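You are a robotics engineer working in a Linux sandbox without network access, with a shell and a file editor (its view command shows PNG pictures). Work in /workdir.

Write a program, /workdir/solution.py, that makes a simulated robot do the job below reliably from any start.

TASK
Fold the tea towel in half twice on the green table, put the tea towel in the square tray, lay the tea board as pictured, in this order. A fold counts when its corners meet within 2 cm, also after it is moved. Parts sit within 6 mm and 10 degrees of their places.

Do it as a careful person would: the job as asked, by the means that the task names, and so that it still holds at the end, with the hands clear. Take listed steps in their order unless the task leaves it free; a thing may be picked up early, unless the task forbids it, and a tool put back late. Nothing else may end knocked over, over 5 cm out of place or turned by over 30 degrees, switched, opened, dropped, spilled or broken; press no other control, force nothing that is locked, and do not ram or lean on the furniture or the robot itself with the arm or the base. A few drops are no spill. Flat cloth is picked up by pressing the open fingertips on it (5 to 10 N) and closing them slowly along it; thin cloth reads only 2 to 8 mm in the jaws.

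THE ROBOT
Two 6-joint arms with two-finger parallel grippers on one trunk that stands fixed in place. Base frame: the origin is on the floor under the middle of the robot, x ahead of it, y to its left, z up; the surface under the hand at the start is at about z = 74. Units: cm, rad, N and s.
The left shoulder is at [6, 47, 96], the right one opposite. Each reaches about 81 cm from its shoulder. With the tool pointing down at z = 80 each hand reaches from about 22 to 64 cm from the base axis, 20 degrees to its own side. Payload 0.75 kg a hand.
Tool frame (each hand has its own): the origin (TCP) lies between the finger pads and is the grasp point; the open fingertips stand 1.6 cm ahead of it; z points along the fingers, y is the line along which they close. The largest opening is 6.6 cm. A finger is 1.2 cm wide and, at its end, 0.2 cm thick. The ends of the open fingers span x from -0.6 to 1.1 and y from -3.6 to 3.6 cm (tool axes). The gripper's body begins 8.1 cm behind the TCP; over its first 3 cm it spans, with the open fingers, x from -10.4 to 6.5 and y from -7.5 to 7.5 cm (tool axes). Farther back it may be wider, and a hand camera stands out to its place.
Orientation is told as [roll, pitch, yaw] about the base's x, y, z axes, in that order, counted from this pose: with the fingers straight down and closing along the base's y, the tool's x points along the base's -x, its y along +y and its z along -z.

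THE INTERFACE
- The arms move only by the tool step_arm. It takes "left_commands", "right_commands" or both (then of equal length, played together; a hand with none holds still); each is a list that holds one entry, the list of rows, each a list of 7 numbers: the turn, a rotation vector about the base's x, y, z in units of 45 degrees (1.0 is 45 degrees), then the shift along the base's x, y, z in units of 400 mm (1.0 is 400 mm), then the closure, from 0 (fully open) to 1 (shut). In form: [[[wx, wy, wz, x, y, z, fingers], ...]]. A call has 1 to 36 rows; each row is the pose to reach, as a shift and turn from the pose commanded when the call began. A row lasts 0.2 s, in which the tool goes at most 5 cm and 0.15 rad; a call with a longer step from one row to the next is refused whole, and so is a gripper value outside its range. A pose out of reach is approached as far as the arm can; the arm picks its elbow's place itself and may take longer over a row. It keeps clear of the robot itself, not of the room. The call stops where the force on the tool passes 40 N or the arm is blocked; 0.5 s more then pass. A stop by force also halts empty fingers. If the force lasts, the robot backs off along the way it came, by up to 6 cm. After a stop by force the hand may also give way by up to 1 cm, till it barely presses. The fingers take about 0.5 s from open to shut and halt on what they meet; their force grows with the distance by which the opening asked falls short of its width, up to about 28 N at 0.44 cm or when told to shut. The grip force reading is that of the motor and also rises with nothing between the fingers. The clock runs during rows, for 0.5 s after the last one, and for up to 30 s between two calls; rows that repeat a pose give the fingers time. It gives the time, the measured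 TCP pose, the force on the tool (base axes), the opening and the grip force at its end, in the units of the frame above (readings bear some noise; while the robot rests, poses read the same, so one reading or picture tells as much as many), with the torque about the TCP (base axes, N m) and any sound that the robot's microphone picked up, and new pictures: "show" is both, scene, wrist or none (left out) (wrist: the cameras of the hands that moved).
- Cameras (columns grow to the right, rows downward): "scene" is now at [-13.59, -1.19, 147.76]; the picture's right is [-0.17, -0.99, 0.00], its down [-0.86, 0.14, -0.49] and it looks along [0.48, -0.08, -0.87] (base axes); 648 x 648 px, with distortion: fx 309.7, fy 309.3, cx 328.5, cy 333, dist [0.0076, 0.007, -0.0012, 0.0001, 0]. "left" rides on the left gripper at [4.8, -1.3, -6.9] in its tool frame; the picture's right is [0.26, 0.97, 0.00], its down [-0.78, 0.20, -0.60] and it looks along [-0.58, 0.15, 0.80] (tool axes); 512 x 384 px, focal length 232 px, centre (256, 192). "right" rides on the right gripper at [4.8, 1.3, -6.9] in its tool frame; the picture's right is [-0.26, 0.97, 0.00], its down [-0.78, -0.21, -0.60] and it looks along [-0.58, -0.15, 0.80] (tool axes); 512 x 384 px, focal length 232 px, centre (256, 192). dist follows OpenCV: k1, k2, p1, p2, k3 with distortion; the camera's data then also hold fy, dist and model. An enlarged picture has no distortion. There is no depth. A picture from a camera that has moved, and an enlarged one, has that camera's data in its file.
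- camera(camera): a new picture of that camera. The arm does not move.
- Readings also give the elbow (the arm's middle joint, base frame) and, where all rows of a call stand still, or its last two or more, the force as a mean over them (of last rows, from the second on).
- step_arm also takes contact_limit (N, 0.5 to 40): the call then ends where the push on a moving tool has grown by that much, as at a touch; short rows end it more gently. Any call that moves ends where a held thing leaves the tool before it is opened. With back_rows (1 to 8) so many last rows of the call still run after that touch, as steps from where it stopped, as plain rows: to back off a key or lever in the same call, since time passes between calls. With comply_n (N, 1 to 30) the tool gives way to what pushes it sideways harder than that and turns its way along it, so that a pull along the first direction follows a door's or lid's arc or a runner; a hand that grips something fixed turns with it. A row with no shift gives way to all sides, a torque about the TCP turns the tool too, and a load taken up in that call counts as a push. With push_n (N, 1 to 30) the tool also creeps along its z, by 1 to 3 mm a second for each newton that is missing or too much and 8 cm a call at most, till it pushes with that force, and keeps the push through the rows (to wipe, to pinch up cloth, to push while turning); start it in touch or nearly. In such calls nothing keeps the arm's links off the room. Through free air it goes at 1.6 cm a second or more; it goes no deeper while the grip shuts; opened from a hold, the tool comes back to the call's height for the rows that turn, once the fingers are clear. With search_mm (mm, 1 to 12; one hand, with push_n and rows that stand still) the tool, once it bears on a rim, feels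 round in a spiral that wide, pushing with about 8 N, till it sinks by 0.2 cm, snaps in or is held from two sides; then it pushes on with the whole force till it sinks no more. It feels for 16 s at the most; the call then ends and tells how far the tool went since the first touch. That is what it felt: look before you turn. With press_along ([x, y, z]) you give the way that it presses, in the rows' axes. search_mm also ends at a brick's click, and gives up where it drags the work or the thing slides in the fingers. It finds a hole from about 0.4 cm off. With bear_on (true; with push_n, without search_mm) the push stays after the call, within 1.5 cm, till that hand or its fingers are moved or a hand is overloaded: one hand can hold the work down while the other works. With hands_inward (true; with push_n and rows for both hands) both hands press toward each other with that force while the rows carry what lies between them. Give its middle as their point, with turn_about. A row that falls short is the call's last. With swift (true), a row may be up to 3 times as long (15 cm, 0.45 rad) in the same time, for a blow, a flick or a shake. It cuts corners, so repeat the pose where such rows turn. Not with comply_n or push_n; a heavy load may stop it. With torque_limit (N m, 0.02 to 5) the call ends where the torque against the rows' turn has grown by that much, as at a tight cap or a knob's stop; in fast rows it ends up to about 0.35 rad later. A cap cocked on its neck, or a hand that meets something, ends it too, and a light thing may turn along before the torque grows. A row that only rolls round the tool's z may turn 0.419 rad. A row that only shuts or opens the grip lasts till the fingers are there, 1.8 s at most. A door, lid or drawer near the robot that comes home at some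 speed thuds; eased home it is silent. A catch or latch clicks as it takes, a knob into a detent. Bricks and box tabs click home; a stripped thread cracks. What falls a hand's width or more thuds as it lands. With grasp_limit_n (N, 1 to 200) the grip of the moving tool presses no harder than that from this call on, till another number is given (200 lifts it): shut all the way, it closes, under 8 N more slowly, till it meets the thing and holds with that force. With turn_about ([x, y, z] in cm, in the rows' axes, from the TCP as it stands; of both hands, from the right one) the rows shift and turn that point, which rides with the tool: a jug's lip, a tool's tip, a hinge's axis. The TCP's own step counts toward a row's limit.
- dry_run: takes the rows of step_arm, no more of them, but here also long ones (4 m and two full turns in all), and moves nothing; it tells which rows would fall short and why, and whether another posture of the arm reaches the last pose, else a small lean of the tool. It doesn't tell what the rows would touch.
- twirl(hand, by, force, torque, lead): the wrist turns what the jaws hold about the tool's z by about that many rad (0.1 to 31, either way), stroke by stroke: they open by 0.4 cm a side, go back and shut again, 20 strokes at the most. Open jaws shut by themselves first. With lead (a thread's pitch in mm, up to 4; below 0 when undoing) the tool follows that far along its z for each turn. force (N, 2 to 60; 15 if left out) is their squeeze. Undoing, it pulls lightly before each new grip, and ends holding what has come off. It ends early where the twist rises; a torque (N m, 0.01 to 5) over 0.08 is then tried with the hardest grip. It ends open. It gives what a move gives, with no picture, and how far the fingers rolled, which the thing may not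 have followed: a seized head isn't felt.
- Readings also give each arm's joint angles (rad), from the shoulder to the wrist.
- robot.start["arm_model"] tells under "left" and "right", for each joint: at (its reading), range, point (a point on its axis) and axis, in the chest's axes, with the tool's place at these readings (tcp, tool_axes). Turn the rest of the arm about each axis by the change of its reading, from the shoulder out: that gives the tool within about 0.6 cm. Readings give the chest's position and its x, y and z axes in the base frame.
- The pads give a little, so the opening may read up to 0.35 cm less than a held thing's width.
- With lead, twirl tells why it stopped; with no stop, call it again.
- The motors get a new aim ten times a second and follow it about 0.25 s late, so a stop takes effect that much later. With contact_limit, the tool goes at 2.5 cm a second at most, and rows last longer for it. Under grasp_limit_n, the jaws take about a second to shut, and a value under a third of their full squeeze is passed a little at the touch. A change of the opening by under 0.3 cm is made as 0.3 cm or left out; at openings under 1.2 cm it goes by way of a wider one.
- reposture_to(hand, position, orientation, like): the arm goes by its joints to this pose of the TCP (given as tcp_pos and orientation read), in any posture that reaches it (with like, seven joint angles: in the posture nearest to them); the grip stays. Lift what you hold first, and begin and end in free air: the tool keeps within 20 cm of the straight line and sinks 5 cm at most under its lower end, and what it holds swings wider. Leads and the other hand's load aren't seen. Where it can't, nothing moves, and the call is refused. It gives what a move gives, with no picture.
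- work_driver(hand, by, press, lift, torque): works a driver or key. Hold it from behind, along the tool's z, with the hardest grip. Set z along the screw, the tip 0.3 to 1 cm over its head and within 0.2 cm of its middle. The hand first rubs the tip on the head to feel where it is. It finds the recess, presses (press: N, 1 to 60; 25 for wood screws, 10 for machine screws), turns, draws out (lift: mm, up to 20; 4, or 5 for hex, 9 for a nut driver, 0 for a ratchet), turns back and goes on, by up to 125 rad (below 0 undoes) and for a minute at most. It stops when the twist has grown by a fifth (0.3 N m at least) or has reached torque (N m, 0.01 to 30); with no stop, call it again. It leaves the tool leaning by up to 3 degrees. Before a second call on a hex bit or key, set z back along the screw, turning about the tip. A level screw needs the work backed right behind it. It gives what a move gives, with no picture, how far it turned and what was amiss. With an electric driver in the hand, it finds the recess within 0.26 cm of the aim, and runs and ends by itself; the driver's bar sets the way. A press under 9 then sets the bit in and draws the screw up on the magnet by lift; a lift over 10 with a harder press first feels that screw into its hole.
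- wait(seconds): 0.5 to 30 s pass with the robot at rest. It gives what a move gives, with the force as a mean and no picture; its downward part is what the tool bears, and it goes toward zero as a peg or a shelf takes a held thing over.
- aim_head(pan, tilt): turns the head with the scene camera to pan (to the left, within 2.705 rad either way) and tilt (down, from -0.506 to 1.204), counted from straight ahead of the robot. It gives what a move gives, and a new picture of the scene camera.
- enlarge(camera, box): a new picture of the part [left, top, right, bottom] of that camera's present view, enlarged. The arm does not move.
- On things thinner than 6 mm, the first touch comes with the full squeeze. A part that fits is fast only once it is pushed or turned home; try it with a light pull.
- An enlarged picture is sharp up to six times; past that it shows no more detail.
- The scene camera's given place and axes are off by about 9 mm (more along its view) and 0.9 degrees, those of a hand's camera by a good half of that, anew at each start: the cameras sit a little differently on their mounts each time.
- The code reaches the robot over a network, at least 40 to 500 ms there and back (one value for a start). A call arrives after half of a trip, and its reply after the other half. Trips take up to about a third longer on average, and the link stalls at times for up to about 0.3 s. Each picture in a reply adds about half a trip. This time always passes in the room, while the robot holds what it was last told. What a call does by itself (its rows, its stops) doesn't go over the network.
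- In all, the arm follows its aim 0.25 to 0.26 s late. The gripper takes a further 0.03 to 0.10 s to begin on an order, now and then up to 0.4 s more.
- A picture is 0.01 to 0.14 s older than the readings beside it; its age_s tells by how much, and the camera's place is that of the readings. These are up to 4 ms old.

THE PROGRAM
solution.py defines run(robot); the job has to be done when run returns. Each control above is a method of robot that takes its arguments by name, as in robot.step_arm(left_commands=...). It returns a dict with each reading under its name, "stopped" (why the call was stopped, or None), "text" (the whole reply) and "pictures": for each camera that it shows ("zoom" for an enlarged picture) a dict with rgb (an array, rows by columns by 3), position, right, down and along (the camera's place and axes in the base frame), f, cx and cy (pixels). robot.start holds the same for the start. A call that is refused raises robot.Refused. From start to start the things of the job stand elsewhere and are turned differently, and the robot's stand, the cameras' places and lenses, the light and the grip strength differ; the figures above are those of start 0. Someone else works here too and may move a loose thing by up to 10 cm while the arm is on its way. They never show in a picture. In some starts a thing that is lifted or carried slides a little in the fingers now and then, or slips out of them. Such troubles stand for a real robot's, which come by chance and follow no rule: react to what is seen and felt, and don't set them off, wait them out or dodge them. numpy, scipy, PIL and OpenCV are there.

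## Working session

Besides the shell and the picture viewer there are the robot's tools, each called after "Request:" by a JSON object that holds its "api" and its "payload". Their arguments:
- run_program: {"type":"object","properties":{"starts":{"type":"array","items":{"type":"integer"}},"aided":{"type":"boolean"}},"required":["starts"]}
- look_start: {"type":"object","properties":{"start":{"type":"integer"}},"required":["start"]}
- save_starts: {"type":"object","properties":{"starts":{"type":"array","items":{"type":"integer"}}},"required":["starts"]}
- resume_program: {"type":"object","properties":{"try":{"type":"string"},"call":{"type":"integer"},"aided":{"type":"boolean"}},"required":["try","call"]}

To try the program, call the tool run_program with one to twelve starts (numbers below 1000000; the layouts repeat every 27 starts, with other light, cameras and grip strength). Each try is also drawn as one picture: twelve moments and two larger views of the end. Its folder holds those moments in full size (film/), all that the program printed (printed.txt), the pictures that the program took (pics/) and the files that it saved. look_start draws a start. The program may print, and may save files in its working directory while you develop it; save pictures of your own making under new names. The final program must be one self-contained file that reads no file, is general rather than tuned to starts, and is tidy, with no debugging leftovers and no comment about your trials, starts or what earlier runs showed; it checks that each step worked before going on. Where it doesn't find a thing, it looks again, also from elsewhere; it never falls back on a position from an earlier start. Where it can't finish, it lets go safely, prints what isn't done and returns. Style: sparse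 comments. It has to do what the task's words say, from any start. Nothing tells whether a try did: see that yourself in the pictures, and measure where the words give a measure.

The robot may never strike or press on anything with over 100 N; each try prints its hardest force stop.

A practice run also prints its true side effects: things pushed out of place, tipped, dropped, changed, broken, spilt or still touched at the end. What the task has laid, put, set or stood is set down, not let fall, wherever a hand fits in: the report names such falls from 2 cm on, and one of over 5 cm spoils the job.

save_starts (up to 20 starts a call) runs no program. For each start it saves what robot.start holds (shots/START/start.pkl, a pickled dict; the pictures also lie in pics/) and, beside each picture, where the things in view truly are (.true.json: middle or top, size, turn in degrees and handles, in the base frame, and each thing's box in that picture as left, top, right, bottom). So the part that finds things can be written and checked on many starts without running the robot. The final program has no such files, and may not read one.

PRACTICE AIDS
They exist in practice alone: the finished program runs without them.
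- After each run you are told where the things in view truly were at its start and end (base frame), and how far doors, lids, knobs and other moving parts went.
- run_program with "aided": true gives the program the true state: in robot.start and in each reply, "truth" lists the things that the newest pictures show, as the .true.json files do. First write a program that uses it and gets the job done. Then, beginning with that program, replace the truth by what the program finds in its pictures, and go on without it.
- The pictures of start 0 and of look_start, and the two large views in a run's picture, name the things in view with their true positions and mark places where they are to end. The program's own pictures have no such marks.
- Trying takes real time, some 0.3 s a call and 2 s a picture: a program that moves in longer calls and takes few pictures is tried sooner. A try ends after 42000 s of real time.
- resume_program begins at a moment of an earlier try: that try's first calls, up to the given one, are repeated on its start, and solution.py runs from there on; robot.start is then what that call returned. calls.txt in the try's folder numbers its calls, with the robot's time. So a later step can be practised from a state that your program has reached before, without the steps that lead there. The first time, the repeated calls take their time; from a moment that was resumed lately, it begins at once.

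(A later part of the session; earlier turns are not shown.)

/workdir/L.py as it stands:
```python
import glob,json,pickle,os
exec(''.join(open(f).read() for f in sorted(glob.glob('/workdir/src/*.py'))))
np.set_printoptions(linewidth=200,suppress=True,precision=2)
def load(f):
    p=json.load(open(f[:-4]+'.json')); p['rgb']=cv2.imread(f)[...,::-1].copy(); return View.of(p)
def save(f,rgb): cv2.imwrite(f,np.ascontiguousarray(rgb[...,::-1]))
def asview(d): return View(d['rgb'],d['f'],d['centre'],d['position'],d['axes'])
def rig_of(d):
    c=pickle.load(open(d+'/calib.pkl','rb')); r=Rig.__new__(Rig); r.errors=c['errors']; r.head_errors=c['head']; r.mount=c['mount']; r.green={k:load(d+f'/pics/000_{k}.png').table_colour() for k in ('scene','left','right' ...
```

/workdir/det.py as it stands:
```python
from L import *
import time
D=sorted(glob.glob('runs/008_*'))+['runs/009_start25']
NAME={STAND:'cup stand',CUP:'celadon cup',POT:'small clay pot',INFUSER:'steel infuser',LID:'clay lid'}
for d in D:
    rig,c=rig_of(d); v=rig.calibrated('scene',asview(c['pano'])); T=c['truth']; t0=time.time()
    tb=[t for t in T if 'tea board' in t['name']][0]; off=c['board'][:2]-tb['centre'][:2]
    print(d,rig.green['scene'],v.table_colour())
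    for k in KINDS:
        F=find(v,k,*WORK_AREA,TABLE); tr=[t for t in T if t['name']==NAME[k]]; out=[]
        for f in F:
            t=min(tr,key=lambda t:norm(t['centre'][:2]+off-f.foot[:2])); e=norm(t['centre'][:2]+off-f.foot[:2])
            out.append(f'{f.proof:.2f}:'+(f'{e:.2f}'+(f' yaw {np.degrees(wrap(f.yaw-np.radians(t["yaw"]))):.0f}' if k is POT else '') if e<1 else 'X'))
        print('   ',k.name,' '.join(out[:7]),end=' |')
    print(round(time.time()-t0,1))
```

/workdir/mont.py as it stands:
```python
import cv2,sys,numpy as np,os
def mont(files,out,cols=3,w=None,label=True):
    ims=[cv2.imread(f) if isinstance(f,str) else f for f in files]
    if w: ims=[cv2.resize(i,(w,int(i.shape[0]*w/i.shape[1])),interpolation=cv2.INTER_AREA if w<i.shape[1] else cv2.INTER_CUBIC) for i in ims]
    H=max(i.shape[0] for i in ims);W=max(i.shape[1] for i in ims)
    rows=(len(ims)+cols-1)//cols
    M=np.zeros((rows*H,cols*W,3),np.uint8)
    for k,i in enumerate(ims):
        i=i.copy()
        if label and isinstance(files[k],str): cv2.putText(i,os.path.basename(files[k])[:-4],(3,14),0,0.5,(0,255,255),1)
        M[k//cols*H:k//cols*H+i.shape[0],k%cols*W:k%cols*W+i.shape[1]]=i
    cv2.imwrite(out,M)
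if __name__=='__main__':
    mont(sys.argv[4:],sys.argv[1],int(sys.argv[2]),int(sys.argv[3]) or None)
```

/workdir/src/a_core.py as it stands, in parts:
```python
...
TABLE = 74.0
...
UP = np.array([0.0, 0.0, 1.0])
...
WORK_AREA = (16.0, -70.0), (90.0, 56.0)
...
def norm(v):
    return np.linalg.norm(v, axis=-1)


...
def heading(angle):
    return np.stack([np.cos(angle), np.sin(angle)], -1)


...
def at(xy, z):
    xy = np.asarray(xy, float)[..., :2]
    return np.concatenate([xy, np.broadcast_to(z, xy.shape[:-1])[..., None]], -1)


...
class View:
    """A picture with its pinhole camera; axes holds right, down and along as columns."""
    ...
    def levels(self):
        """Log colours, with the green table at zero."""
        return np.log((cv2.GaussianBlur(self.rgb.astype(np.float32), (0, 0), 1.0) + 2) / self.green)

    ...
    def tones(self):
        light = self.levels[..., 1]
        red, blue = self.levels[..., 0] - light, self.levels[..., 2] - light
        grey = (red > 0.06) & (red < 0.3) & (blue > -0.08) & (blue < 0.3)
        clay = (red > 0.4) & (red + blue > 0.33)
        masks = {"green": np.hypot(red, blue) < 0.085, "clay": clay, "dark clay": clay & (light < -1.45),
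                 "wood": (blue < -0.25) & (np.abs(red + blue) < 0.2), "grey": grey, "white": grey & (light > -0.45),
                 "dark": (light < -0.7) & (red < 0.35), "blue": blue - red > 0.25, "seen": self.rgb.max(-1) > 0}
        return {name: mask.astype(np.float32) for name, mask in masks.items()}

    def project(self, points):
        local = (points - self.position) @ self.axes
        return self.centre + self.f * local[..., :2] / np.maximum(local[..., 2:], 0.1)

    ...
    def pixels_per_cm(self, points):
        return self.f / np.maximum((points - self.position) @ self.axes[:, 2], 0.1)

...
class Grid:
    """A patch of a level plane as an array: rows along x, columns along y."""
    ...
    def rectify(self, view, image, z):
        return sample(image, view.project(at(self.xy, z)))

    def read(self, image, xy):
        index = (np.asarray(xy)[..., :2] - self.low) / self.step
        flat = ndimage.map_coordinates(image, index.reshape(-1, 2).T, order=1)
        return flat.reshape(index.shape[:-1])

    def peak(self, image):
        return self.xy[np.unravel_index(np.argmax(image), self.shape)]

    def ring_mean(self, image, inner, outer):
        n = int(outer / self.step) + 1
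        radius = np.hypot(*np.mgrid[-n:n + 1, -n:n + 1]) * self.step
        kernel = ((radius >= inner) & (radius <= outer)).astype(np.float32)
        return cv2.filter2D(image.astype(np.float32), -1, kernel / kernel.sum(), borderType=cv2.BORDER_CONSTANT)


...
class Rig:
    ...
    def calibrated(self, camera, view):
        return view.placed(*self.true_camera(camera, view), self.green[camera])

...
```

```bash
cd /workdir && cat > src/c_things.py <<'E'


# ---------------------------------------------------------------- finding the tea things

@dataclass(frozen=True)
class Kind:
    name: str
    count: int
    outline: tuple  # as (radius, height)
    rims: tuple     # circular edges, as (radius, height)
    face: tuple     # what shows in the plane of the first rim, as (tone, inner radius, outer radius)
    tips: float     # height of the fingertips in a grasp
    width: float    # between the fingers in that grasp

    @property
    def radius(self):
        return max(radius for radius, _ in self.outline)

    @property
    def height(self):
        return self.outline[-1][1]


STAND = Kind("cup stand", 3, ((2.85, 0), (2.85, 1.15)), ((2.85, 1.15), (1.83, 1.15)), (("clay", 0, 2.7),), 0.45, 5.7)
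CUP = Kind("cup", 3, ((1.55, 0), (2.45, 1.5), (2.7, 4.0)), ((2.7, 4.0), (2.42, 4.0)), (("white", 0, 2.3),), 2.2, 5.4)
POT = Kind("pot", 1, ((2.5, 0), (3.25, 1.2), (3.4, 2.5), (3.2, 3.6), (2.35, 5.6)), ((2.05, 5.6),),
           (("dark clay", 0, 1.9), ("clay", 2.05, 2.4)), 4.0, 5.9)
INFUSER = Kind("infuser", 1, ((1.75, 0), (2.4, 3.55)), ((2.4, 3.55), (1.54, 3.55)),
               (("dark", 0, 1.4), ("grey", 1.65, 2.3)), 2.6, 4.8)
LID = Kind("lid", 1, ((1.4, 0), (2.5, 0.5), (2.5, 0.7), (0.7, 3.0)), ((2.5, 0.7),), (("clay", 0, 2.35),), 1.75, 1.4)
KINDS = (POT, CUP, INFUSER, STAND, LID)
# The centre lines of the pot's handle and spout, as (distance from the axis toward the handle, height, radius).
POT_LIMBS = (np.array([[3.0, 4.35, 0.4], [4.1, 4.55, 0.4], [5.1, 4.75, 0.4], [5.9, 4.3, 0.4], [6.15, 3.3, 0.4],
                       [5.9, 2.4, 0.4], [5.1, 1.95, 0.4], [3.4, 1.65, 0.4]]),
             np.array([[-3.4, 2.7, 0.8], [-4.6, 3.2, 0.65], [-5.2, 4.2, 0.5], [-5.7, 5.2, 0.4]]))
CIRCLE = heading(np.linspace(0, 2 * np.pi, 72, endpoint=False))


@dataclass(eq=False)
class Thing:
    kind: Kind
    foot: np.ndarray
    yaw: float = 0.0
    proof: float = 0.0


def fill_hull(mask, pixels, value=1):
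    hull = cv2.convexHull(np.round(np.reshape(pixels, (-1, 2))).astype(np.int32))
    cv2.fillConvexPoly(mask, hull, value)
    return mask


def silhouette(view, thing):
    mask = np.zeros(view.rgb.shape[:2], np.uint8)
    fill_hull(mask, view.project(thing.foot + np.vstack([at(r * CIRCLE, z) for r, z in thing.kind.outline])))
    for limb in POT_LIMBS if thing.kind is POT else ():
        points = thing.foot + at(limb[:, :1] * heading(thing.yaw), limb[:, 1])
        discs = view.project(points)[:, None] + (limb[:, 2] * view.pixels_per_cm(points))[:, None, None] * CIRCLE
        for k in range(len(limb) - 1):
            fill_hull(mask, discs[k:k + 2])
    return mask


def fit_rims(view, kind, guess, reach):
    """The foot near a guess at which a kind's rims show best, and the share of them that shows."""
    step, n = 0.04, int(reach / 0.04)
    half = n + int(kind.rims[0][0] / step) + 3
    grid = Grid(guess[:2] - half * step, guess[:2] + (half + 0.5) * step, step)
    pixel = 1 / step / view.pixels_per_cm(guess)
    blur = max(0.7, 0.6 * pixel)
    plane = cv2.GaussianBlur(grid.rectify(view, view.levels, guess[2] + kind.rims[0][1]), (0, 0), blur)
    dx, dy = (slope * np.float32(np.hypot(blur, 1.2 * pixel)) for slope in np.gradient(plane, axis=(0, 1)))
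    xx, xy, yy = (dx * dx).sum(-1), (dx * dy).sum(-1), (dy * dy).sum(-1)
    votes = []
    for radius, _ in kind.rims:
        for c, s in CIRCLE.tolist():
            i, j = round(half - n + radius * c / step), round(half - n + radius * s / step)
            window = np.s_[i:i + 2 * n + 1, j:j + 2 * n + 1]
            across = np.abs(c * c * xx[window] + 2 * c * s * xy[window] + s * s * yy[window])
            edge = np.maximum(np.sqrt(across) - 2 * np.sqrt(np.abs(xx[window] + yy[window] - across)), 0)
            votes.append(edge / (edge + 0.08))
    score = cv2.GaussianBlur(np.mean(votes, 0), (0, 0), 1.0)
    i, j = np.unravel_index(np.argmax(score), score.shape)
    return guess + [(i - n) * step, (j - n) * step, 0], np.mean(np.array(votes)[:, i, j] > 0.25)


def pot_yaw(view, foot):
    pixel, pad = view.project(foot + 3 * UP), 9 * view.pixels_per_cm(foot)
    (left, top), (right, bottom) = np.maximum(pixel - pad, 0).astype(int), (pixel + pad).astype(int)
    part = View(view.rgb[top:bottom, left:right], view.f, view.centre - [left, top], view.position, view.axes)
    worth = 2 * view.tones["clay"][top:bottom, left:right] - 1

    def best(yaws):
        return max(yaws, key=lambda yaw: (worth * silhouette(part, Thing(POT, foot, yaw))).sum())

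    return best(best(np.radians(np.arange(0, 360, 5))) + np.radians(np.arange(-4, 5)))


def find(view, kind, low, high, floor):
    """Things of a kind that stand at a height within a box, the best shown first."""
    grid = Grid(np.subtract(low, 4), np.add(high, 4), 0.2)
    edge, z = kind.rims[0][0], floor + kind.rims[0][1]
    planes = [grid.rectify(view, view.tones[tone], z) for tone, _, _ in kind.face]
    match = np.min([grid.ring_mean(plane, *ring) for plane, (_, *ring) in zip(planes, kind.face)], 0)
    match = cv2.GaussianBlur(match - 0.4 * grid.ring_mean(planes[0], edge + 0.5, edge + 1.2), (0, 0), 1.5)
    found = []
    for _ in range(12):
        if match.max() < 0.4:
            break
        guess = at(grid.peak(match), floor)
        match[norm(grid.xy - guess[:2]) < 3.0] = 0
        foot, proof = fit_rims(view, kind, guess, 0.8)
        if proof > 0.4:
            found.append(Thing(kind, foot, pot_yaw(view, foot) if kind is POT else 0.0, proof))
    return sorted(found, key=lambda thing: -thing.proof)
E
python3 det.py | grep -v runs
```

```text
    pot 1.00:0.17 yaw -1 |    cup 0.93:0.16 0.91:0.16 0.88:0.18 |    infuser 0.89:0.08 |    cup stand 1.00:0.14 0.98:0.20 0.96:0.24 0.59:X 0.51:X 0.51:X |    lid 0.97:0.40 0.93:X 0.68:X 0.67:X 0.61:X 0.51:X |0.9
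    pot 1.00:0.18 yaw 1 |    cup 0.97:0.17 0.94:0.13 0.89:0.16 |    infuser 0.97:0.03 |    cup stand 1.00:0.22 1.00:0.26 0.99:0.15 0.64:X 0.52:X 0.52:X |    lid 1.00:0.23 0.93:X 0.69:X 0.68:X 0.62:X 0.46:X 0.42:X |0.8
    pot 1.00:0.13 yaw 1 |    cup 0.91:0.24 0.90:0.37 0.86:0.27 0.42:X |    infuser 0.97:0.08 |    cup stand 0.97:0.28 0.95:0.13 0.92:0.37 0.60:X 0.51:X 0.51:X 0.40:X |    lid 1.00:0.10 0.96:X 0.68:X 0.67:X 0.67:X 0.46:X 0.43:X |0.8
    pot 1.00:0.25 yaw -1 |    cup 0.93:0.05 0.90:0.04 0.89:0.08 |    infuser 0.95:0.04 |    cup stand 1.00:0.02 0.99:0.02 0.97:0.08 0.60:X 0.52:X 0.51:X |    lid 1.00:0.14 1.00:X 0.72:X 0.71:X 0.71:X 0.49:X 0.43:X |0.8
    pot 1.00:0.38 yaw 179 |    cup 0.93:0.23 0.92:0.60 0.92:0.47 |    infuser 0.92:0.40 |    cup stand 0.99:0.43 0.98:0.47 0.97:0.61 0.56:X 0.53:X |    lid 0.90:X 0.72:X 0.71:X 0.69:X 0.54:X 0.40:X |0.8
    pot 1.00:0.15 yaw -178 0.42:X |    cup 0.92:0.27 0.91:0.07 0.88:0.25 |    infuser 0.90:0.14 |    cup stand 0.93:0.22 0.92:0.16 0.92:0.13 0.58:X 0.53:X 0.51:X |    lid 1.00:0.14 0.86:X 0.71:X 0.69:X 0.64:X 0.51:X |0.8
    pot 1.00:0.05 yaw 3 0.42:X |    cup 0.94:0.37 0.93:0.53 0.88:0.31 |    infuser 0.94:0.23 |    cup stand 0.99:0.46 0.99:0.42 0.97:0.56 0.56:X 0.53:X 0.53:X 0.46:X |    lid 1.00:0.13 1.00:X 0.72:X 0.72:X 0.71:X 0.51:X 0.46:X |0.9
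    pot 0.65:0.03 yaw 3 |    cup 0.89:0.37 0.88:0.49 0.87:0.40 0.42:X |    infuser 0.89:0.21 |    cup stand 0.98:0.37 0.98:0.25 0.94:0.50 0.53:X 0.52:X |    lid 1.00:0.21 0.82:X 0.67:X 0.65:X 0.47:X 0.42:X |0.8
    pot 1.00:0.28 yaw -2 |    cup 0.94:0.04 0.90:0.06 0.82:0.02 |    infuser 0.95:0.09 |    cup stand 0.99:0.03 0.99:0.02 0.95:0.07 0.62:X 0.55:X 0.52:X |    lid 1.00:0.16 0.89:X 0.74:X 0.72:X 0.68:X 0.49:X |0.8
    pot 1.00:0.24 yaw 2 |    cup 0.97:0.13 0.94:0.17 0.89:0.25 |    infuser  |    cup stand 0.98:0.15 0.97:0.23 0.95:0.19 0.63:X 0.53:X 0.51:X |    lid 0.92:X 0.90:0.20 0.68:X 0.67:X 0.67:X |0.8
    pot 1.00:0.23 yaw 1 |    cup 0.88:0.09 0.88:0.04 0.88:0.10 |    infuser 0.88:0.04 |    cup stand 0.96:0.05 0.93:0.13 0.62:0.11 0.58:X 0.53:X 0.48:X |    lid 1.00:0.28 0.88:X 0.74:X 0.72:X 0.51:X 0.44:X 0.43:X |0.9
    pot 1.00:0.30 yaw -1 |    cup 0.91:0.14 0.91:0.17 0.86:0.24 0.46:X 0.44:X |    infuser  |    cup stand 0.99:0.14 0.98:0.11 0.97:0.22 0.62:X 0.58:X 0.52:X 0.42:X |    lid 1.00:0.19 0.89:X 0.74:X 0.71:X 0.69:X 0.53:X 0.47:X |0.8
    pot 1.00:0.19 yaw 179 |    cup 0.91:0.05 0.89:0.06 0.88:0.08 0.41:X |    infuser 0.94:0.04 |    cup stand 1.00:0.17 0.99:0.09 0.98:0.10 0.57:X 0.53:X 0.52:X |    lid 1.00:0.26 0.92:X 0.69:X 0.67:X 0.65:X 0.54:X 0.40:X |0.8
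```

```bash
cd /workdir && cat > t.py <<'E'
from L import *
ims=[]
for d in ('008_start13','008_start15','009_start25','008_start22','008_start7'):
    rig,c=rig_of('runs/'+d); v=rig.calibrated('scene',asview(c['pano']))
    if len(ims)<3:
        p=find(v,POT,*WORK_AREA,TABLE)[0]; px=v.project(p.foot+3*UP).astype(int); s=np.s_[max(px[1]-70,0):max(px[1]-70,0)+140,px[0]-70:px[0]+70]
        a=silhouette(v,p); p.yaw+=np.pi; b=silhouette(v,p)
        m=np.stack([a,v.tones['clay'],b],-1)*255
    else:
        t=[t for t in c['truth'] if 'infuser' in t['name']][0];px=v.project(np.array(t['centre'])).astype(int); s=np.s_[px[1]-35:px[1]+35,px[0]-35:px[0]+35]
        m=np.stack([v.tones['dark'],v.tones['grey'],v.tones['green']],-1)*255
    ims.append(np.vstack([cv2.resize(x[s].astype(np.uint8),(350,350),interpolation=0) for x in (v.rgb,m)]))
save('pics/a.png',np.hstack(ims))
E
python3 t.py
```

```text
(no output)
```

View /workdir/pics/a.png

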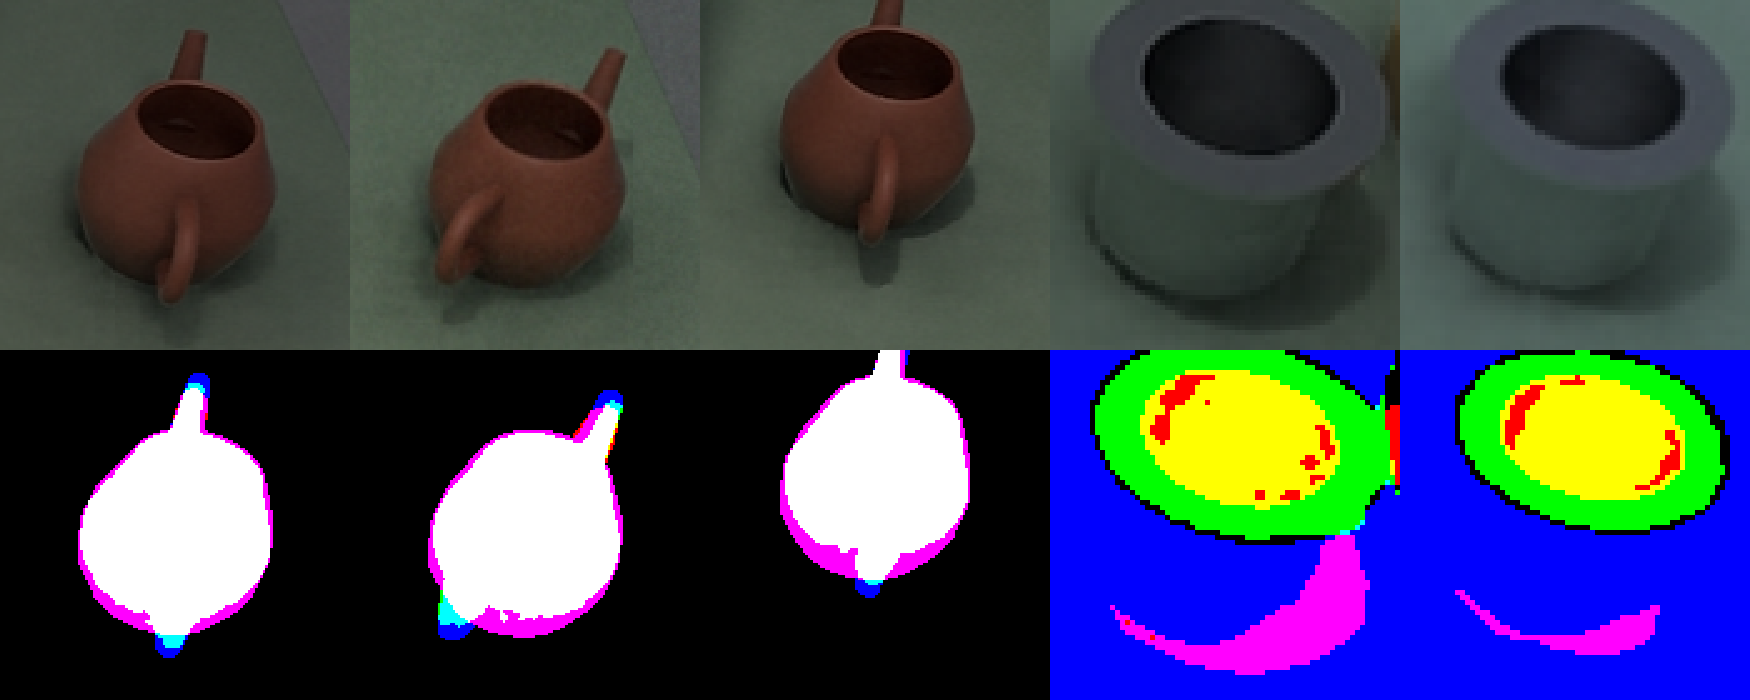

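```bash
cd /workdir && python3 - <<'E'
s=open('src/c_things.py').read()
s=s.replace("[-5.2, 4.2, 0.5], [-5.7, 5.2, 0.4]]","[-5.2, 4.2, 0.45], [-5.55, 5.0, 0.35]]")
s=s.replace('''    worth = 2 * view.tones["clay"][top:bottom, left:right] - 1
''','''    red, light, blue = np.moveaxis(view.levels[top:bottom, left:right], -1, 0)
    worth = np.clip((red + blue - 2 * light - 0.22) / 0.15, -1, 1) * (red - light > 0.2) - (red - light < 0.1)
''')
s=s.replace("grid.ring_mean(planes[0], edge + 0.5","grid.ring_mean(planes[-1], edge + 0.5")
open('src/c_things.py','w').write(s)
E
python3 det.py | grep -v runs | cut -d'|' -f1,3
```

```text
    pot 1.00:0.17 yaw 0 |    infuser 0.89:0.08 
    pot 1.00:0.18 yaw 1 |    infuser 0.97:0.03 
    pot 1.00:0.13 yaw 0 |    infuser 0.97:0.08 
    pot 1.00:0.25 yaw 0 |    infuser 0.95:0.04 
    pot 1.00:0.38 yaw -0 |    infuser 0.92:0.40 
    pot 1.00:0.15 yaw 0 0.42:X |    infuser 0.90:0.14 
    pot 1.00:0.05 yaw 0 0.42:X |    infuser 0.94:0.23 
    pot 0.65:0.03 yaw 0 |    infuser 0.89:0.21 
    pot 1.00:0.28 yaw -1 |    infuser 0.95:0.09 
    pot 1.00:0.24 yaw 0 |    infuser 0.95:0.07 
    pot 1.00:0.23 yaw 0 |    infuser 0.88:0.04 
    pot 1.00:0.30 yaw 0 |    infuser  
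    pot 1.00:0.19 yaw -180 |    infuser 0.94:0.04 
```

```bash
cd /workdir && cat > t.py <<'E'
from L import *
ims=[]
for d in ('008_start7','008_start22'):
    rig,c=rig_of('runs/'+d); view=rig.calibrated('scene',asview(c['pano'])); kind=INFUSER
    grid=Grid(*WORK_AREA,.2);z=77.55
    planes = [grid.rectify(view, view.tones[tone], z) for tone, _, _ in kind.face]
    match = np.min([grid.ring_mean(plane, *ring) for plane, (_, *ring) in zip(planes, kind.face)], 0)
    m = cv2.GaussianBlur(match - 0.4 * grid.ring_mean(planes[-1], 2.9, 3.6), (0, 0), 1.5)
    t=[t for t in c['truth'] if 'infuser' in t['name']][0]; print(grid.read(m,t['centre']))
    ims.append(np.hstack([np.stack([planes[0],planes[1],view is None or grid.rectify(view,view.tones['green'],z)],-1)*255,np.repeat(np.clip(m,0,1)[...,None],3,-1)*255])[::-1,::-1])
save('pics/a.png',np.vstack(ims).astype(np.uint8))
E
python3 t.py
```

```text
0.5808502
0.66210926
```

View /workdir/pics/a.png

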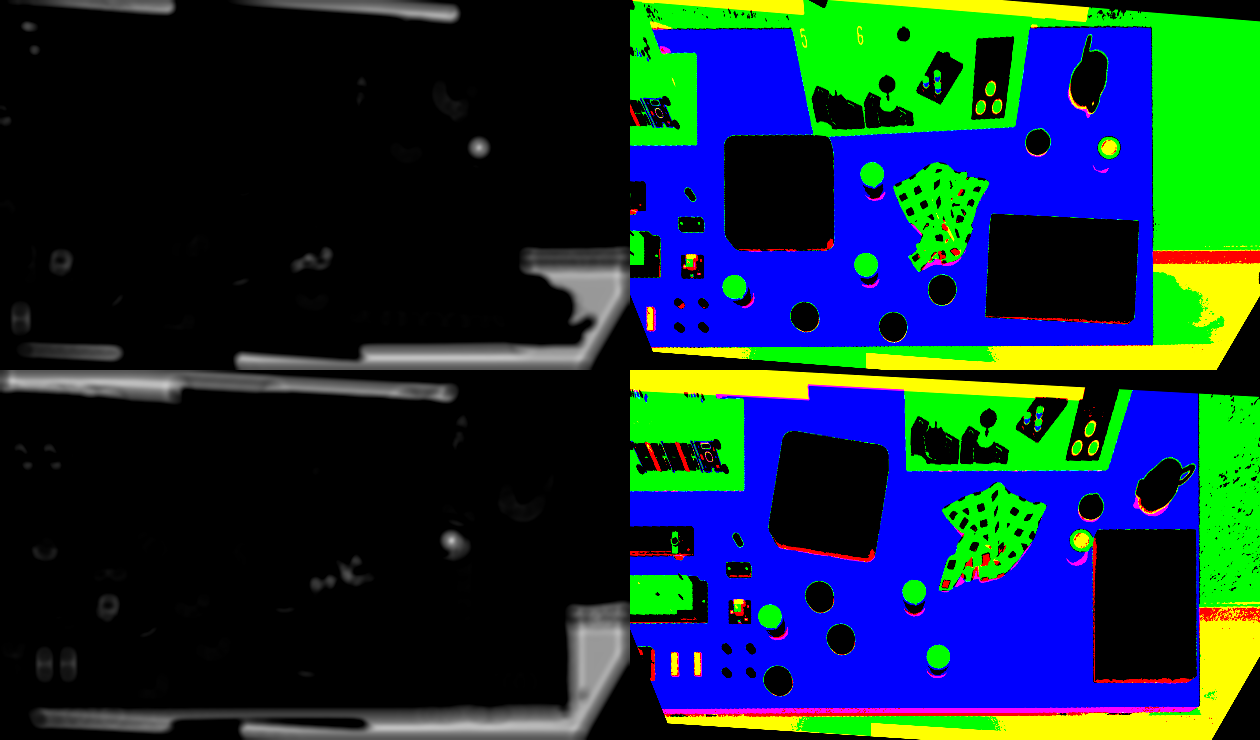

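```bash
cd /workdir && python3 - <<'E'
s=open('src/c_things.py').read()
s=s.replace('''    face: tuple     # what shows in the plane of the first rim, as (tone, inner radius, outer radius)
''','''    face: str       # the tone inside the first rim
''')
old=s[s.index('STAND = Kind'):s.index('KINDS =')]
s=s.replace(old,'''STAND = Kind("cup stand", 3, ((2.85, 0), (2.85, 1.15)), ((2.85, 1.15), (1.83, 1.15)), "clay", 0.45, 5.7)
CUP = Kind("cup", 3, ((1.55, 0), (2.45, 1.5), (2.7, 4.0)), ((2.7, 4.0), (2.42, 4.0)), "white", 2.2, 5.4)
POT = Kind("pot", 1, ((2.5, 0), (3.25, 1.2), (3.4, 2.5), (3.15, 3.6), (2.35, 5.6)), ((2.05, 5.6),), "dark clay", 4.0, 5.9)
INFUSER = Kind("infuser", 1, ((1.75, 0), (2.4, 3.55)), ((2.4, 3.55), (1.54, 3.55)), "steel", 2.6, 4.8)
LID = Kind("lid", 1, ((1.4, 0), (2.5, 0.5), (2.5, 0.7), (0.7, 3.0)), ((2.5, 0.7),), "clay", 1.75, 1.4)
''')
old=s[s.index('    edge, z = kind.rims[0][0]'):s.index('    found = []')]
s=s.replace(old,'''    edge, height = kind.rims[0]
    face = grid.rectify(view, view.tones[kind.face], floor + height)
    match = grid.ring_mean(face, 0, edge - 0.25) - 0.65 * grid.ring_mean(face, edge + 0.3, edge + 1.0)
    match = cv2.GaussianBlur(match, (0, 0), 1.5)
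''').replace("for _ in range(12):","for _ in range(15):")
s=s.replace("    grid = Grid(np.subtract(low, 4), np.add(high, 4), 0.2)\n","    grid = Grid(np.subtract(low, 4), np.add(high, 4), 0.2)\n").replace("    match = cv2.GaussianBlur(match, (0, 0), 1.5)\n","    match = cv2.GaussianBlur(match, (0, 0), 1.5) * np.all((grid.xy >= low) & (grid.xy <= high), -1)\n")
open('src/c_things.py','w').write(s)
s=open('src/a_core.py').read()
old=s[s.index('        masks = {"green"'):s.index('        return {name: mask.astype')]
s=s.replace(old,'''        masks = {"green": np.hypot(red, blue) < 0.085, "clay": clay, "dark clay": clay & (light < -1.45),
                 "wood": (blue < -0.25) & (np.abs(red + blue) < 0.2), "white": grey & (light > -0.45),
                 "steel": grey | ((light < -1.2) & (red < 0.4) & (blue > -0.1)), "blue": blue - red > 0.25,
                 "seen": self.rgb.max(-1) > 0}
''')
open('src/a_core.py','w').write(s)
E
python3 det.py | grep -v runs
```

```text
    pot 1.00:0.17 yaw 0 |    cup 0.93:0.16 0.91:0.16 0.88:0.18 |    infuser 0.89:0.08 0.47:X 0.47:X 0.43:X 0.42:X |    cup stand 1.00:0.14 0.98:0.20 0.96:0.24 0.59:X 0.53:X 0.51:X |    lid 0.97:0.40 0.93:X 0.68:X 0.67:X 0.61:X 0.51:X 0.44:X |1.0
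    pot 1.00:0.18 yaw 1 |    cup 0.97:0.17 0.94:0.13 0.89:0.16 |    infuser 0.97:0.03 0.56:X 0.49:X 0.44:X 0.41:X |    cup stand 1.00:0.22 1.00:0.26 0.99:0.15 0.64:X 0.52:X 0.52:X |    lid 1.00:0.23 0.93:X 0.69:X 0.68:X 0.62:X 0.46:X 0.42:X |0.9
    pot 1.00:0.13 yaw 0 0.44:X |    cup 0.91:0.24 0.90:0.37 0.86:0.27 0.43:X |    infuser 0.97:0.08 0.47:X 0.44:X 0.43:X 0.41:X |    cup stand 0.97:0.28 0.95:0.13 0.92:0.37 0.60:X 0.54:X 0.51:X |    lid 1.00:0.10 0.96:X 0.68:X 0.67:X 0.67:X 0.46:X 0.43:X |0.9
    pot 1.00:0.25 yaw 0 |    cup 0.93:0.05 0.90:0.04 0.89:0.08 |    infuser 0.95:0.04 0.47:X 0.44:X 0.42:X |    cup stand 1.00:0.02 0.99:0.02 0.97:0.08 0.60:X 0.55:X 0.51:X |    lid 1.00:0.14 1.00:X 0.72:X 0.71:X 0.71:X 0.44:X 0.43:X |0.9
    pot 1.00:0.38 yaw -0 0.40:X |    cup 0.93:0.23 0.92:0.60 0.92:0.47 |    infuser 0.92:0.40 0.53:X 0.49:X 0.47:X |    cup stand 0.99:0.43 0.98:0.47 0.97:0.61 0.56:X 0.53:X |    lid 0.90:X 0.72:X 0.71:X 0.69:X 0.54:X 0.46:0.67 0.40:X |0.9
    pot 1.00:0.15 yaw 0 0.44:X |    cup 0.92:0.27 0.91:0.07 0.88:0.25 |    infuser 0.90:0.14 0.51:X 0.42:X |    cup stand 0.93:0.22 0.92:0.13 0.92:0.16 0.58:X 0.53:X 0.53:X |    lid 1.00:0.14 0.86:X 0.71:X 0.69:X 0.64:X 0.51:X 0.50:X |1.0
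    pot 1.00:0.05 yaw 0 |    cup 0.94:0.37 0.93:0.53 0.88:0.31 |    infuser 0.94:0.23 0.55:X 0.46:X 0.46:X 0.41:X |    cup stand 0.99:0.46 0.99:0.42 0.97:0.56 0.56:X 0.53:X 0.53:X |    lid 1.00:0.13 1.00:X 0.72:X 0.72:X 0.71:X 0.51:X 0.46:X |1.0
    pot 0.65:0.03 yaw 0 0.50:X |    cup 0.89:0.37 0.88:0.49 0.87:0.40 0.42:X |    infuser 0.89:0.21 0.47:X 0.45:X 0.41:X |    cup stand 0.98:0.25 0.98:0.37 0.94:0.50 0.53:X 0.52:X 0.41:X |    lid 1.00:0.21 0.82:X 0.67:X 0.65:X 0.47:X 0.42:X |0.9
    pot 1.00:0.28 yaw -1 |    cup 0.94:0.04 0.90:0.06 0.82:0.02 |    infuser 0.95:0.09 0.45:X 0.44:X 0.42:X |    cup stand 0.99:0.03 0.99:0.02 0.95:0.07 0.62:X 0.55:X 0.52:X |    lid 1.00:0.16 0.89:X 0.74:X 0.72:X 0.68:X 0.49:X 0.43:X |1.0
    pot 1.00:0.24 yaw 0 |    cup 0.97:0.13 0.94:0.17 0.89:0.25 0.41:X |    infuser 0.95:0.07 0.57:X 0.56:X 0.42:X |    cup stand 0.98:0.15 0.97:0.23 0.95:0.19 0.63:X 0.53:X 0.51:X |    lid 0.92:X 0.90:0.20 0.68:X 0.67:X 0.61:X |0.9
    pot 1.00:0.23 yaw 0 |    cup 0.88:0.09 0.88:0.04 0.88:0.10 |    infuser 0.88:0.04 0.48:X 0.44:X 0.40:X |    cup stand 0.96:0.05 0.93:0.13 0.62:0.11 0.58:X 0.53:X 0.47:X |    lid 1.00:0.28 0.88:X 0.74:X 0.72:X 0.51:X 0.46:X 0.44:X |1.0
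    pot 1.00:0.30 yaw 0 |    cup 0.91:0.14 0.91:0.17 0.86:0.24 0.46:X |    infuser 0.95:0.12 0.47:X |    cup stand 0.99:0.14 0.98:0.11 0.97:0.22 0.62:X 0.58:X 0.52:X 0.41:X |    lid 1.00:0.19 0.89:X 0.74:X 0.71:X 0.69:X 0.53:X 0.49:X |0.9
    pot 1.00:0.19 yaw -180 |    cup 0.91:0.05 0.89:0.06 0.88:0.08 |    infuser 0.94:0.04 0.45:X 0.44:X 0.40:X |    cup stand 1.00:0.17 0.99:0.09 0.98:0.10 0.57:X 0.53:X 0.52:X |    lid 1.00:0.26 0.92:X 0.69:X 0.67:X 0.65:X 0.54:X 0.40:X |0.8
```

```bash
cd /workdir && ls runs/002_start1/pics runs/004_start0/pics runs/005_start1/pics | grep png | head -40; python3 - <<'E'
import pickle,numpy as np
s=pickle.load(open('shots/3/start.pkl','rb'))
for h in ('left','right'):
    m=s['arm_model'][h]; print([ (k,v) for k,v in m.items() if k!='joints'][:0]); 
    print([j['range'] for j in m['joints']] if 'joints' in m else m)
print(s['right_joint angles'])
E
python3 mont.py pics/a.png 2 800 $(ls runs/002_start1/pics/*zoom.png | head -4)
```

```text
000_left.png
000_right.png
000_scene.png
000_left.png
000_right.png
000_scene.png
002_scene.png
003_zoom.png
004_zoom.png
005_zoom.png
006_zoom.png
007_zoom.png
008_zoom.png
009_zoom.png
000_left.png
000_right.png
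000_scene.png
002_scene.png
003_zoom.png
004_zoom.png
005_zoom.png
006_zoom.png
007_zoom.png
008_zoom.png
009_zoom.png
010_zoom.png
011_zoom.png
012_zoom.png
013_zoom.png
014_zoom.png
[]
{'at': [0.87441, 0.11851, 0.0, 1.39068, 0.0, 1.64637, 0.87232], 'range': [[-3.05433, 3.05433], [-1.81514, 1.22173], [0.0, 0.0], [0.03491, 3.10669], [-3.05433, 3.05433], [-1.8326, 2.19911], [-3.05433, 3.05433]], 'point': [[6.0, 47.0, -4.8], [6.0, 47.0, 0.0], [6.0, 47.0, 0.0], [12.07, 39.74, 29.09], [24.87, 24.43, 30.31], [31.27, 16.77, 30.93], [31.18, 16.88, 20.46]], 'axis': [[0.0, 0.0, -1.0], [0.7672, 0.6414, 0.0], [0.0, 0.0, 0.0], [0.7672, 0.6414, 0.0], [-0.6402, 0.7658, -0.0615], [0.7672, 0.6414, -0.0001], [0.0091, -0.0108, 0.9999]], 'slides': [False, False, False, False, False, False, False], 'tcp': [31.1, 16.98, 10.96], 'tool_axes': [[-1.0, 0.0013, 0.0083], [0.0014, 0.9999, 0.0108], [-0.0083, 0.0108, -0.9999]]}
[]
{'at': [0.88994, 0.20787, 0.0, 1.44531, 0.0, 1.50151, 0.88802], 'range': [[-3.05433, 3.05433], [-1.81514, 1.22173], [0.0, 0.0], [0.03491, 3.10669], [-3.05433, 3.05433], [-1.8326, 2.19911], [-3.05433, 3.05433]], 'point': [[6.0, -47.0, -4.81], [6.0, -47.0, 0.0], [6.0, -47.0, 0.0], [13.57, -37.66, 28.12], [26.11, -22.17, 26.48], [32.38, -14.43, 25.66], [32.3, -14.53, 15.18]], 'axis': [[0.0, 0.0, 1.0], [-0.7771, 0.6294, 0.0], [0.0, 0.0, 0.0], [-0.7771, 0.6294, 0.0], [0.6273, 0.7744, -0.0823], [-0.7771, 0.6294, 0.0], [-0.0082, -0.0101, -0.9999]], 'slides': [False, False, False, False, False, False, False], 'tcp': [32.23, -14.63, 5.68], 'tool_axes': [[-1.0, -0.0011, 0.0074], [-0.0012, 0.9999, -0.0101], [-0.0074, -0.0101, -0.9999]]}
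[0.89, 0.208, 0.0, 1.445, 0.0, 1.501, 0.888]ls: cannot access 'runs/002_start1/pics/*zoom.png': No such file or directory
Traceback (most recent call last):
  File "/workdir/mont.py", line 14, in <module>
    mont(sys.argv[4:],sys.argv[1],int(sys.argv[2]),int(sys.argv[3]) or None)
    ~~~~^^^^^^^^^^^^^^^^^^^^^^^^^^^^^^^^^^^^^^^^^^^^^^^^^^^^^^^^^^^^^^^^^^^^
  File "/workdir/mont.py", line 5, in mont
    H=max(i.shape[0] for i in ims);W=max(i.shape[1] for i in ims)
ValueError: max() iterable argument is empty
```

View /workdir/pics/a.png

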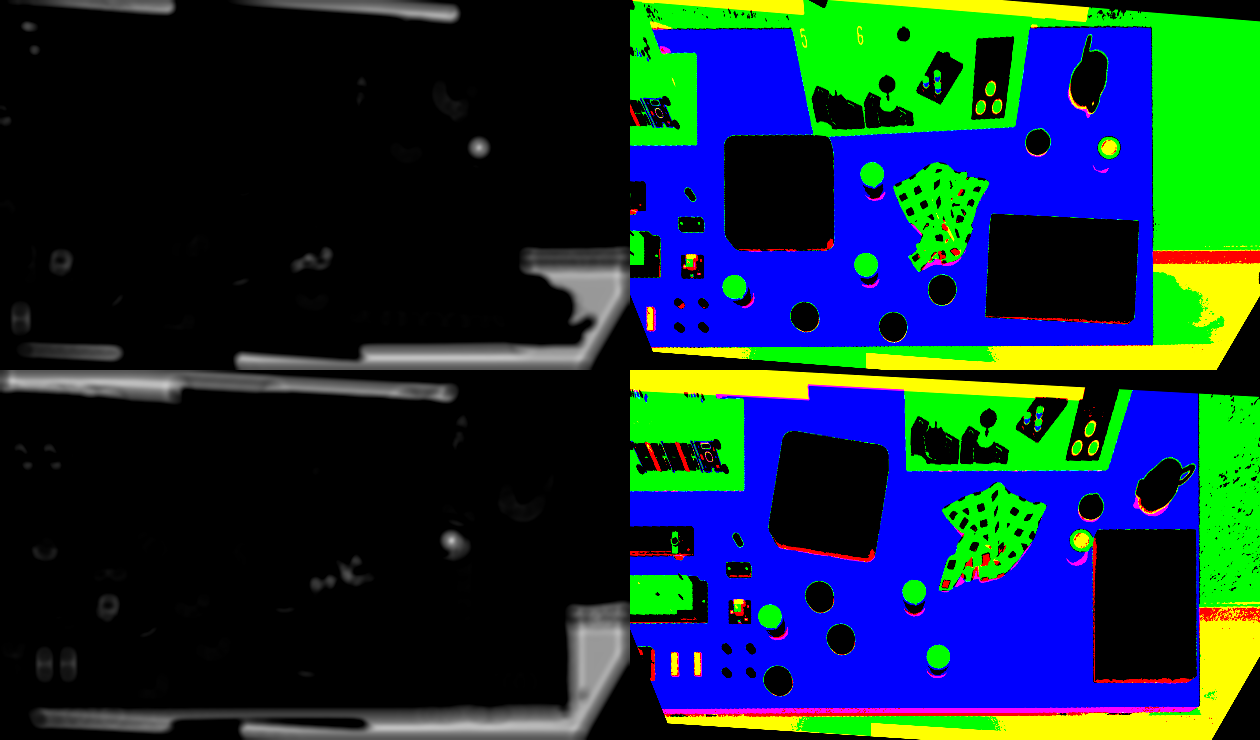

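```bash
cd /workdir && python3 mont.py pics/a.png 2 750 $(ls runs/004_start0/pics/*zoom.png | head -2)
```

```text
(no output)
```

View /workdir/pics/a.png

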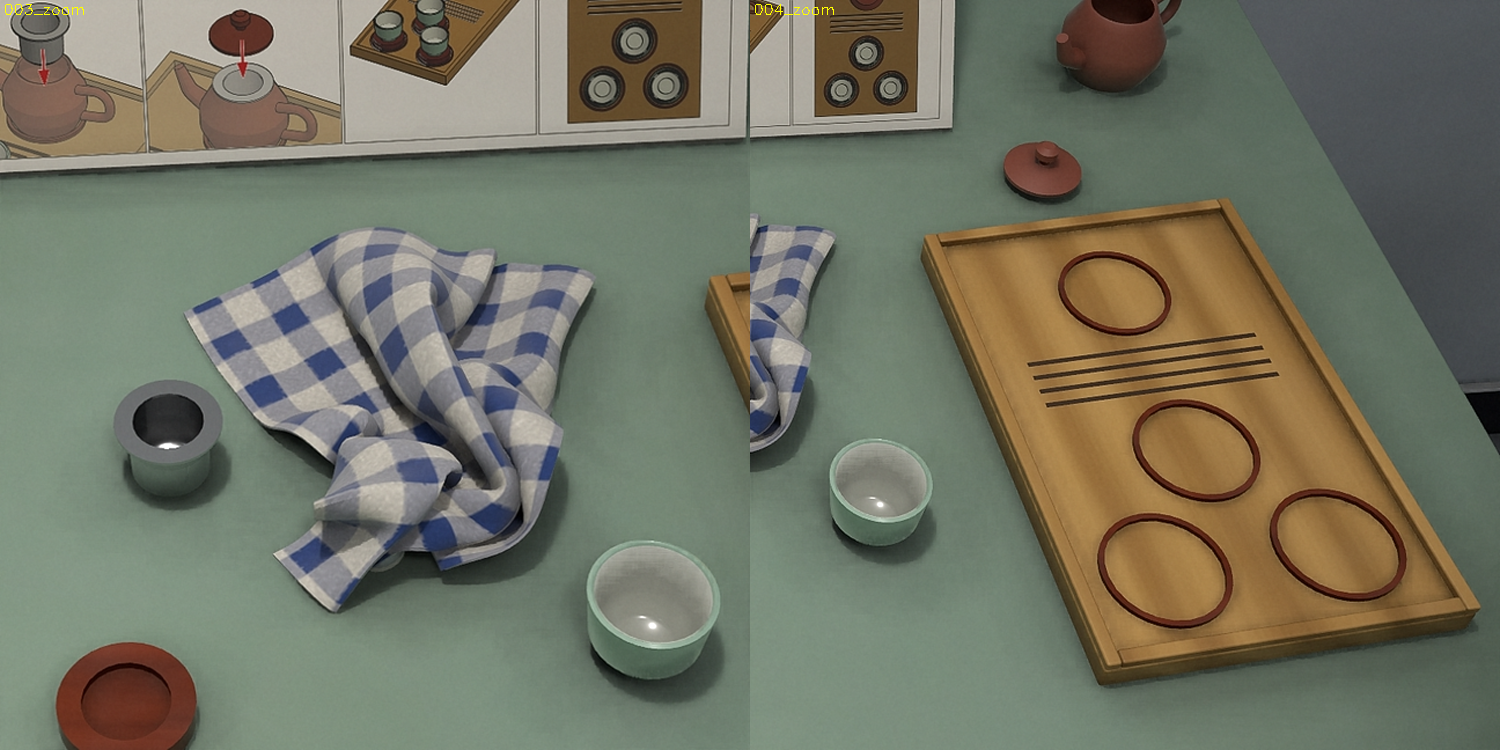

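```bash
cd /workdir && python3 mont.py pics/a.png 7 270 $(ls runs/004_start0/pics/*zoom.png runs/005_start1/pics/*zoom.png | tail -17)
```

```text
(no output)
```

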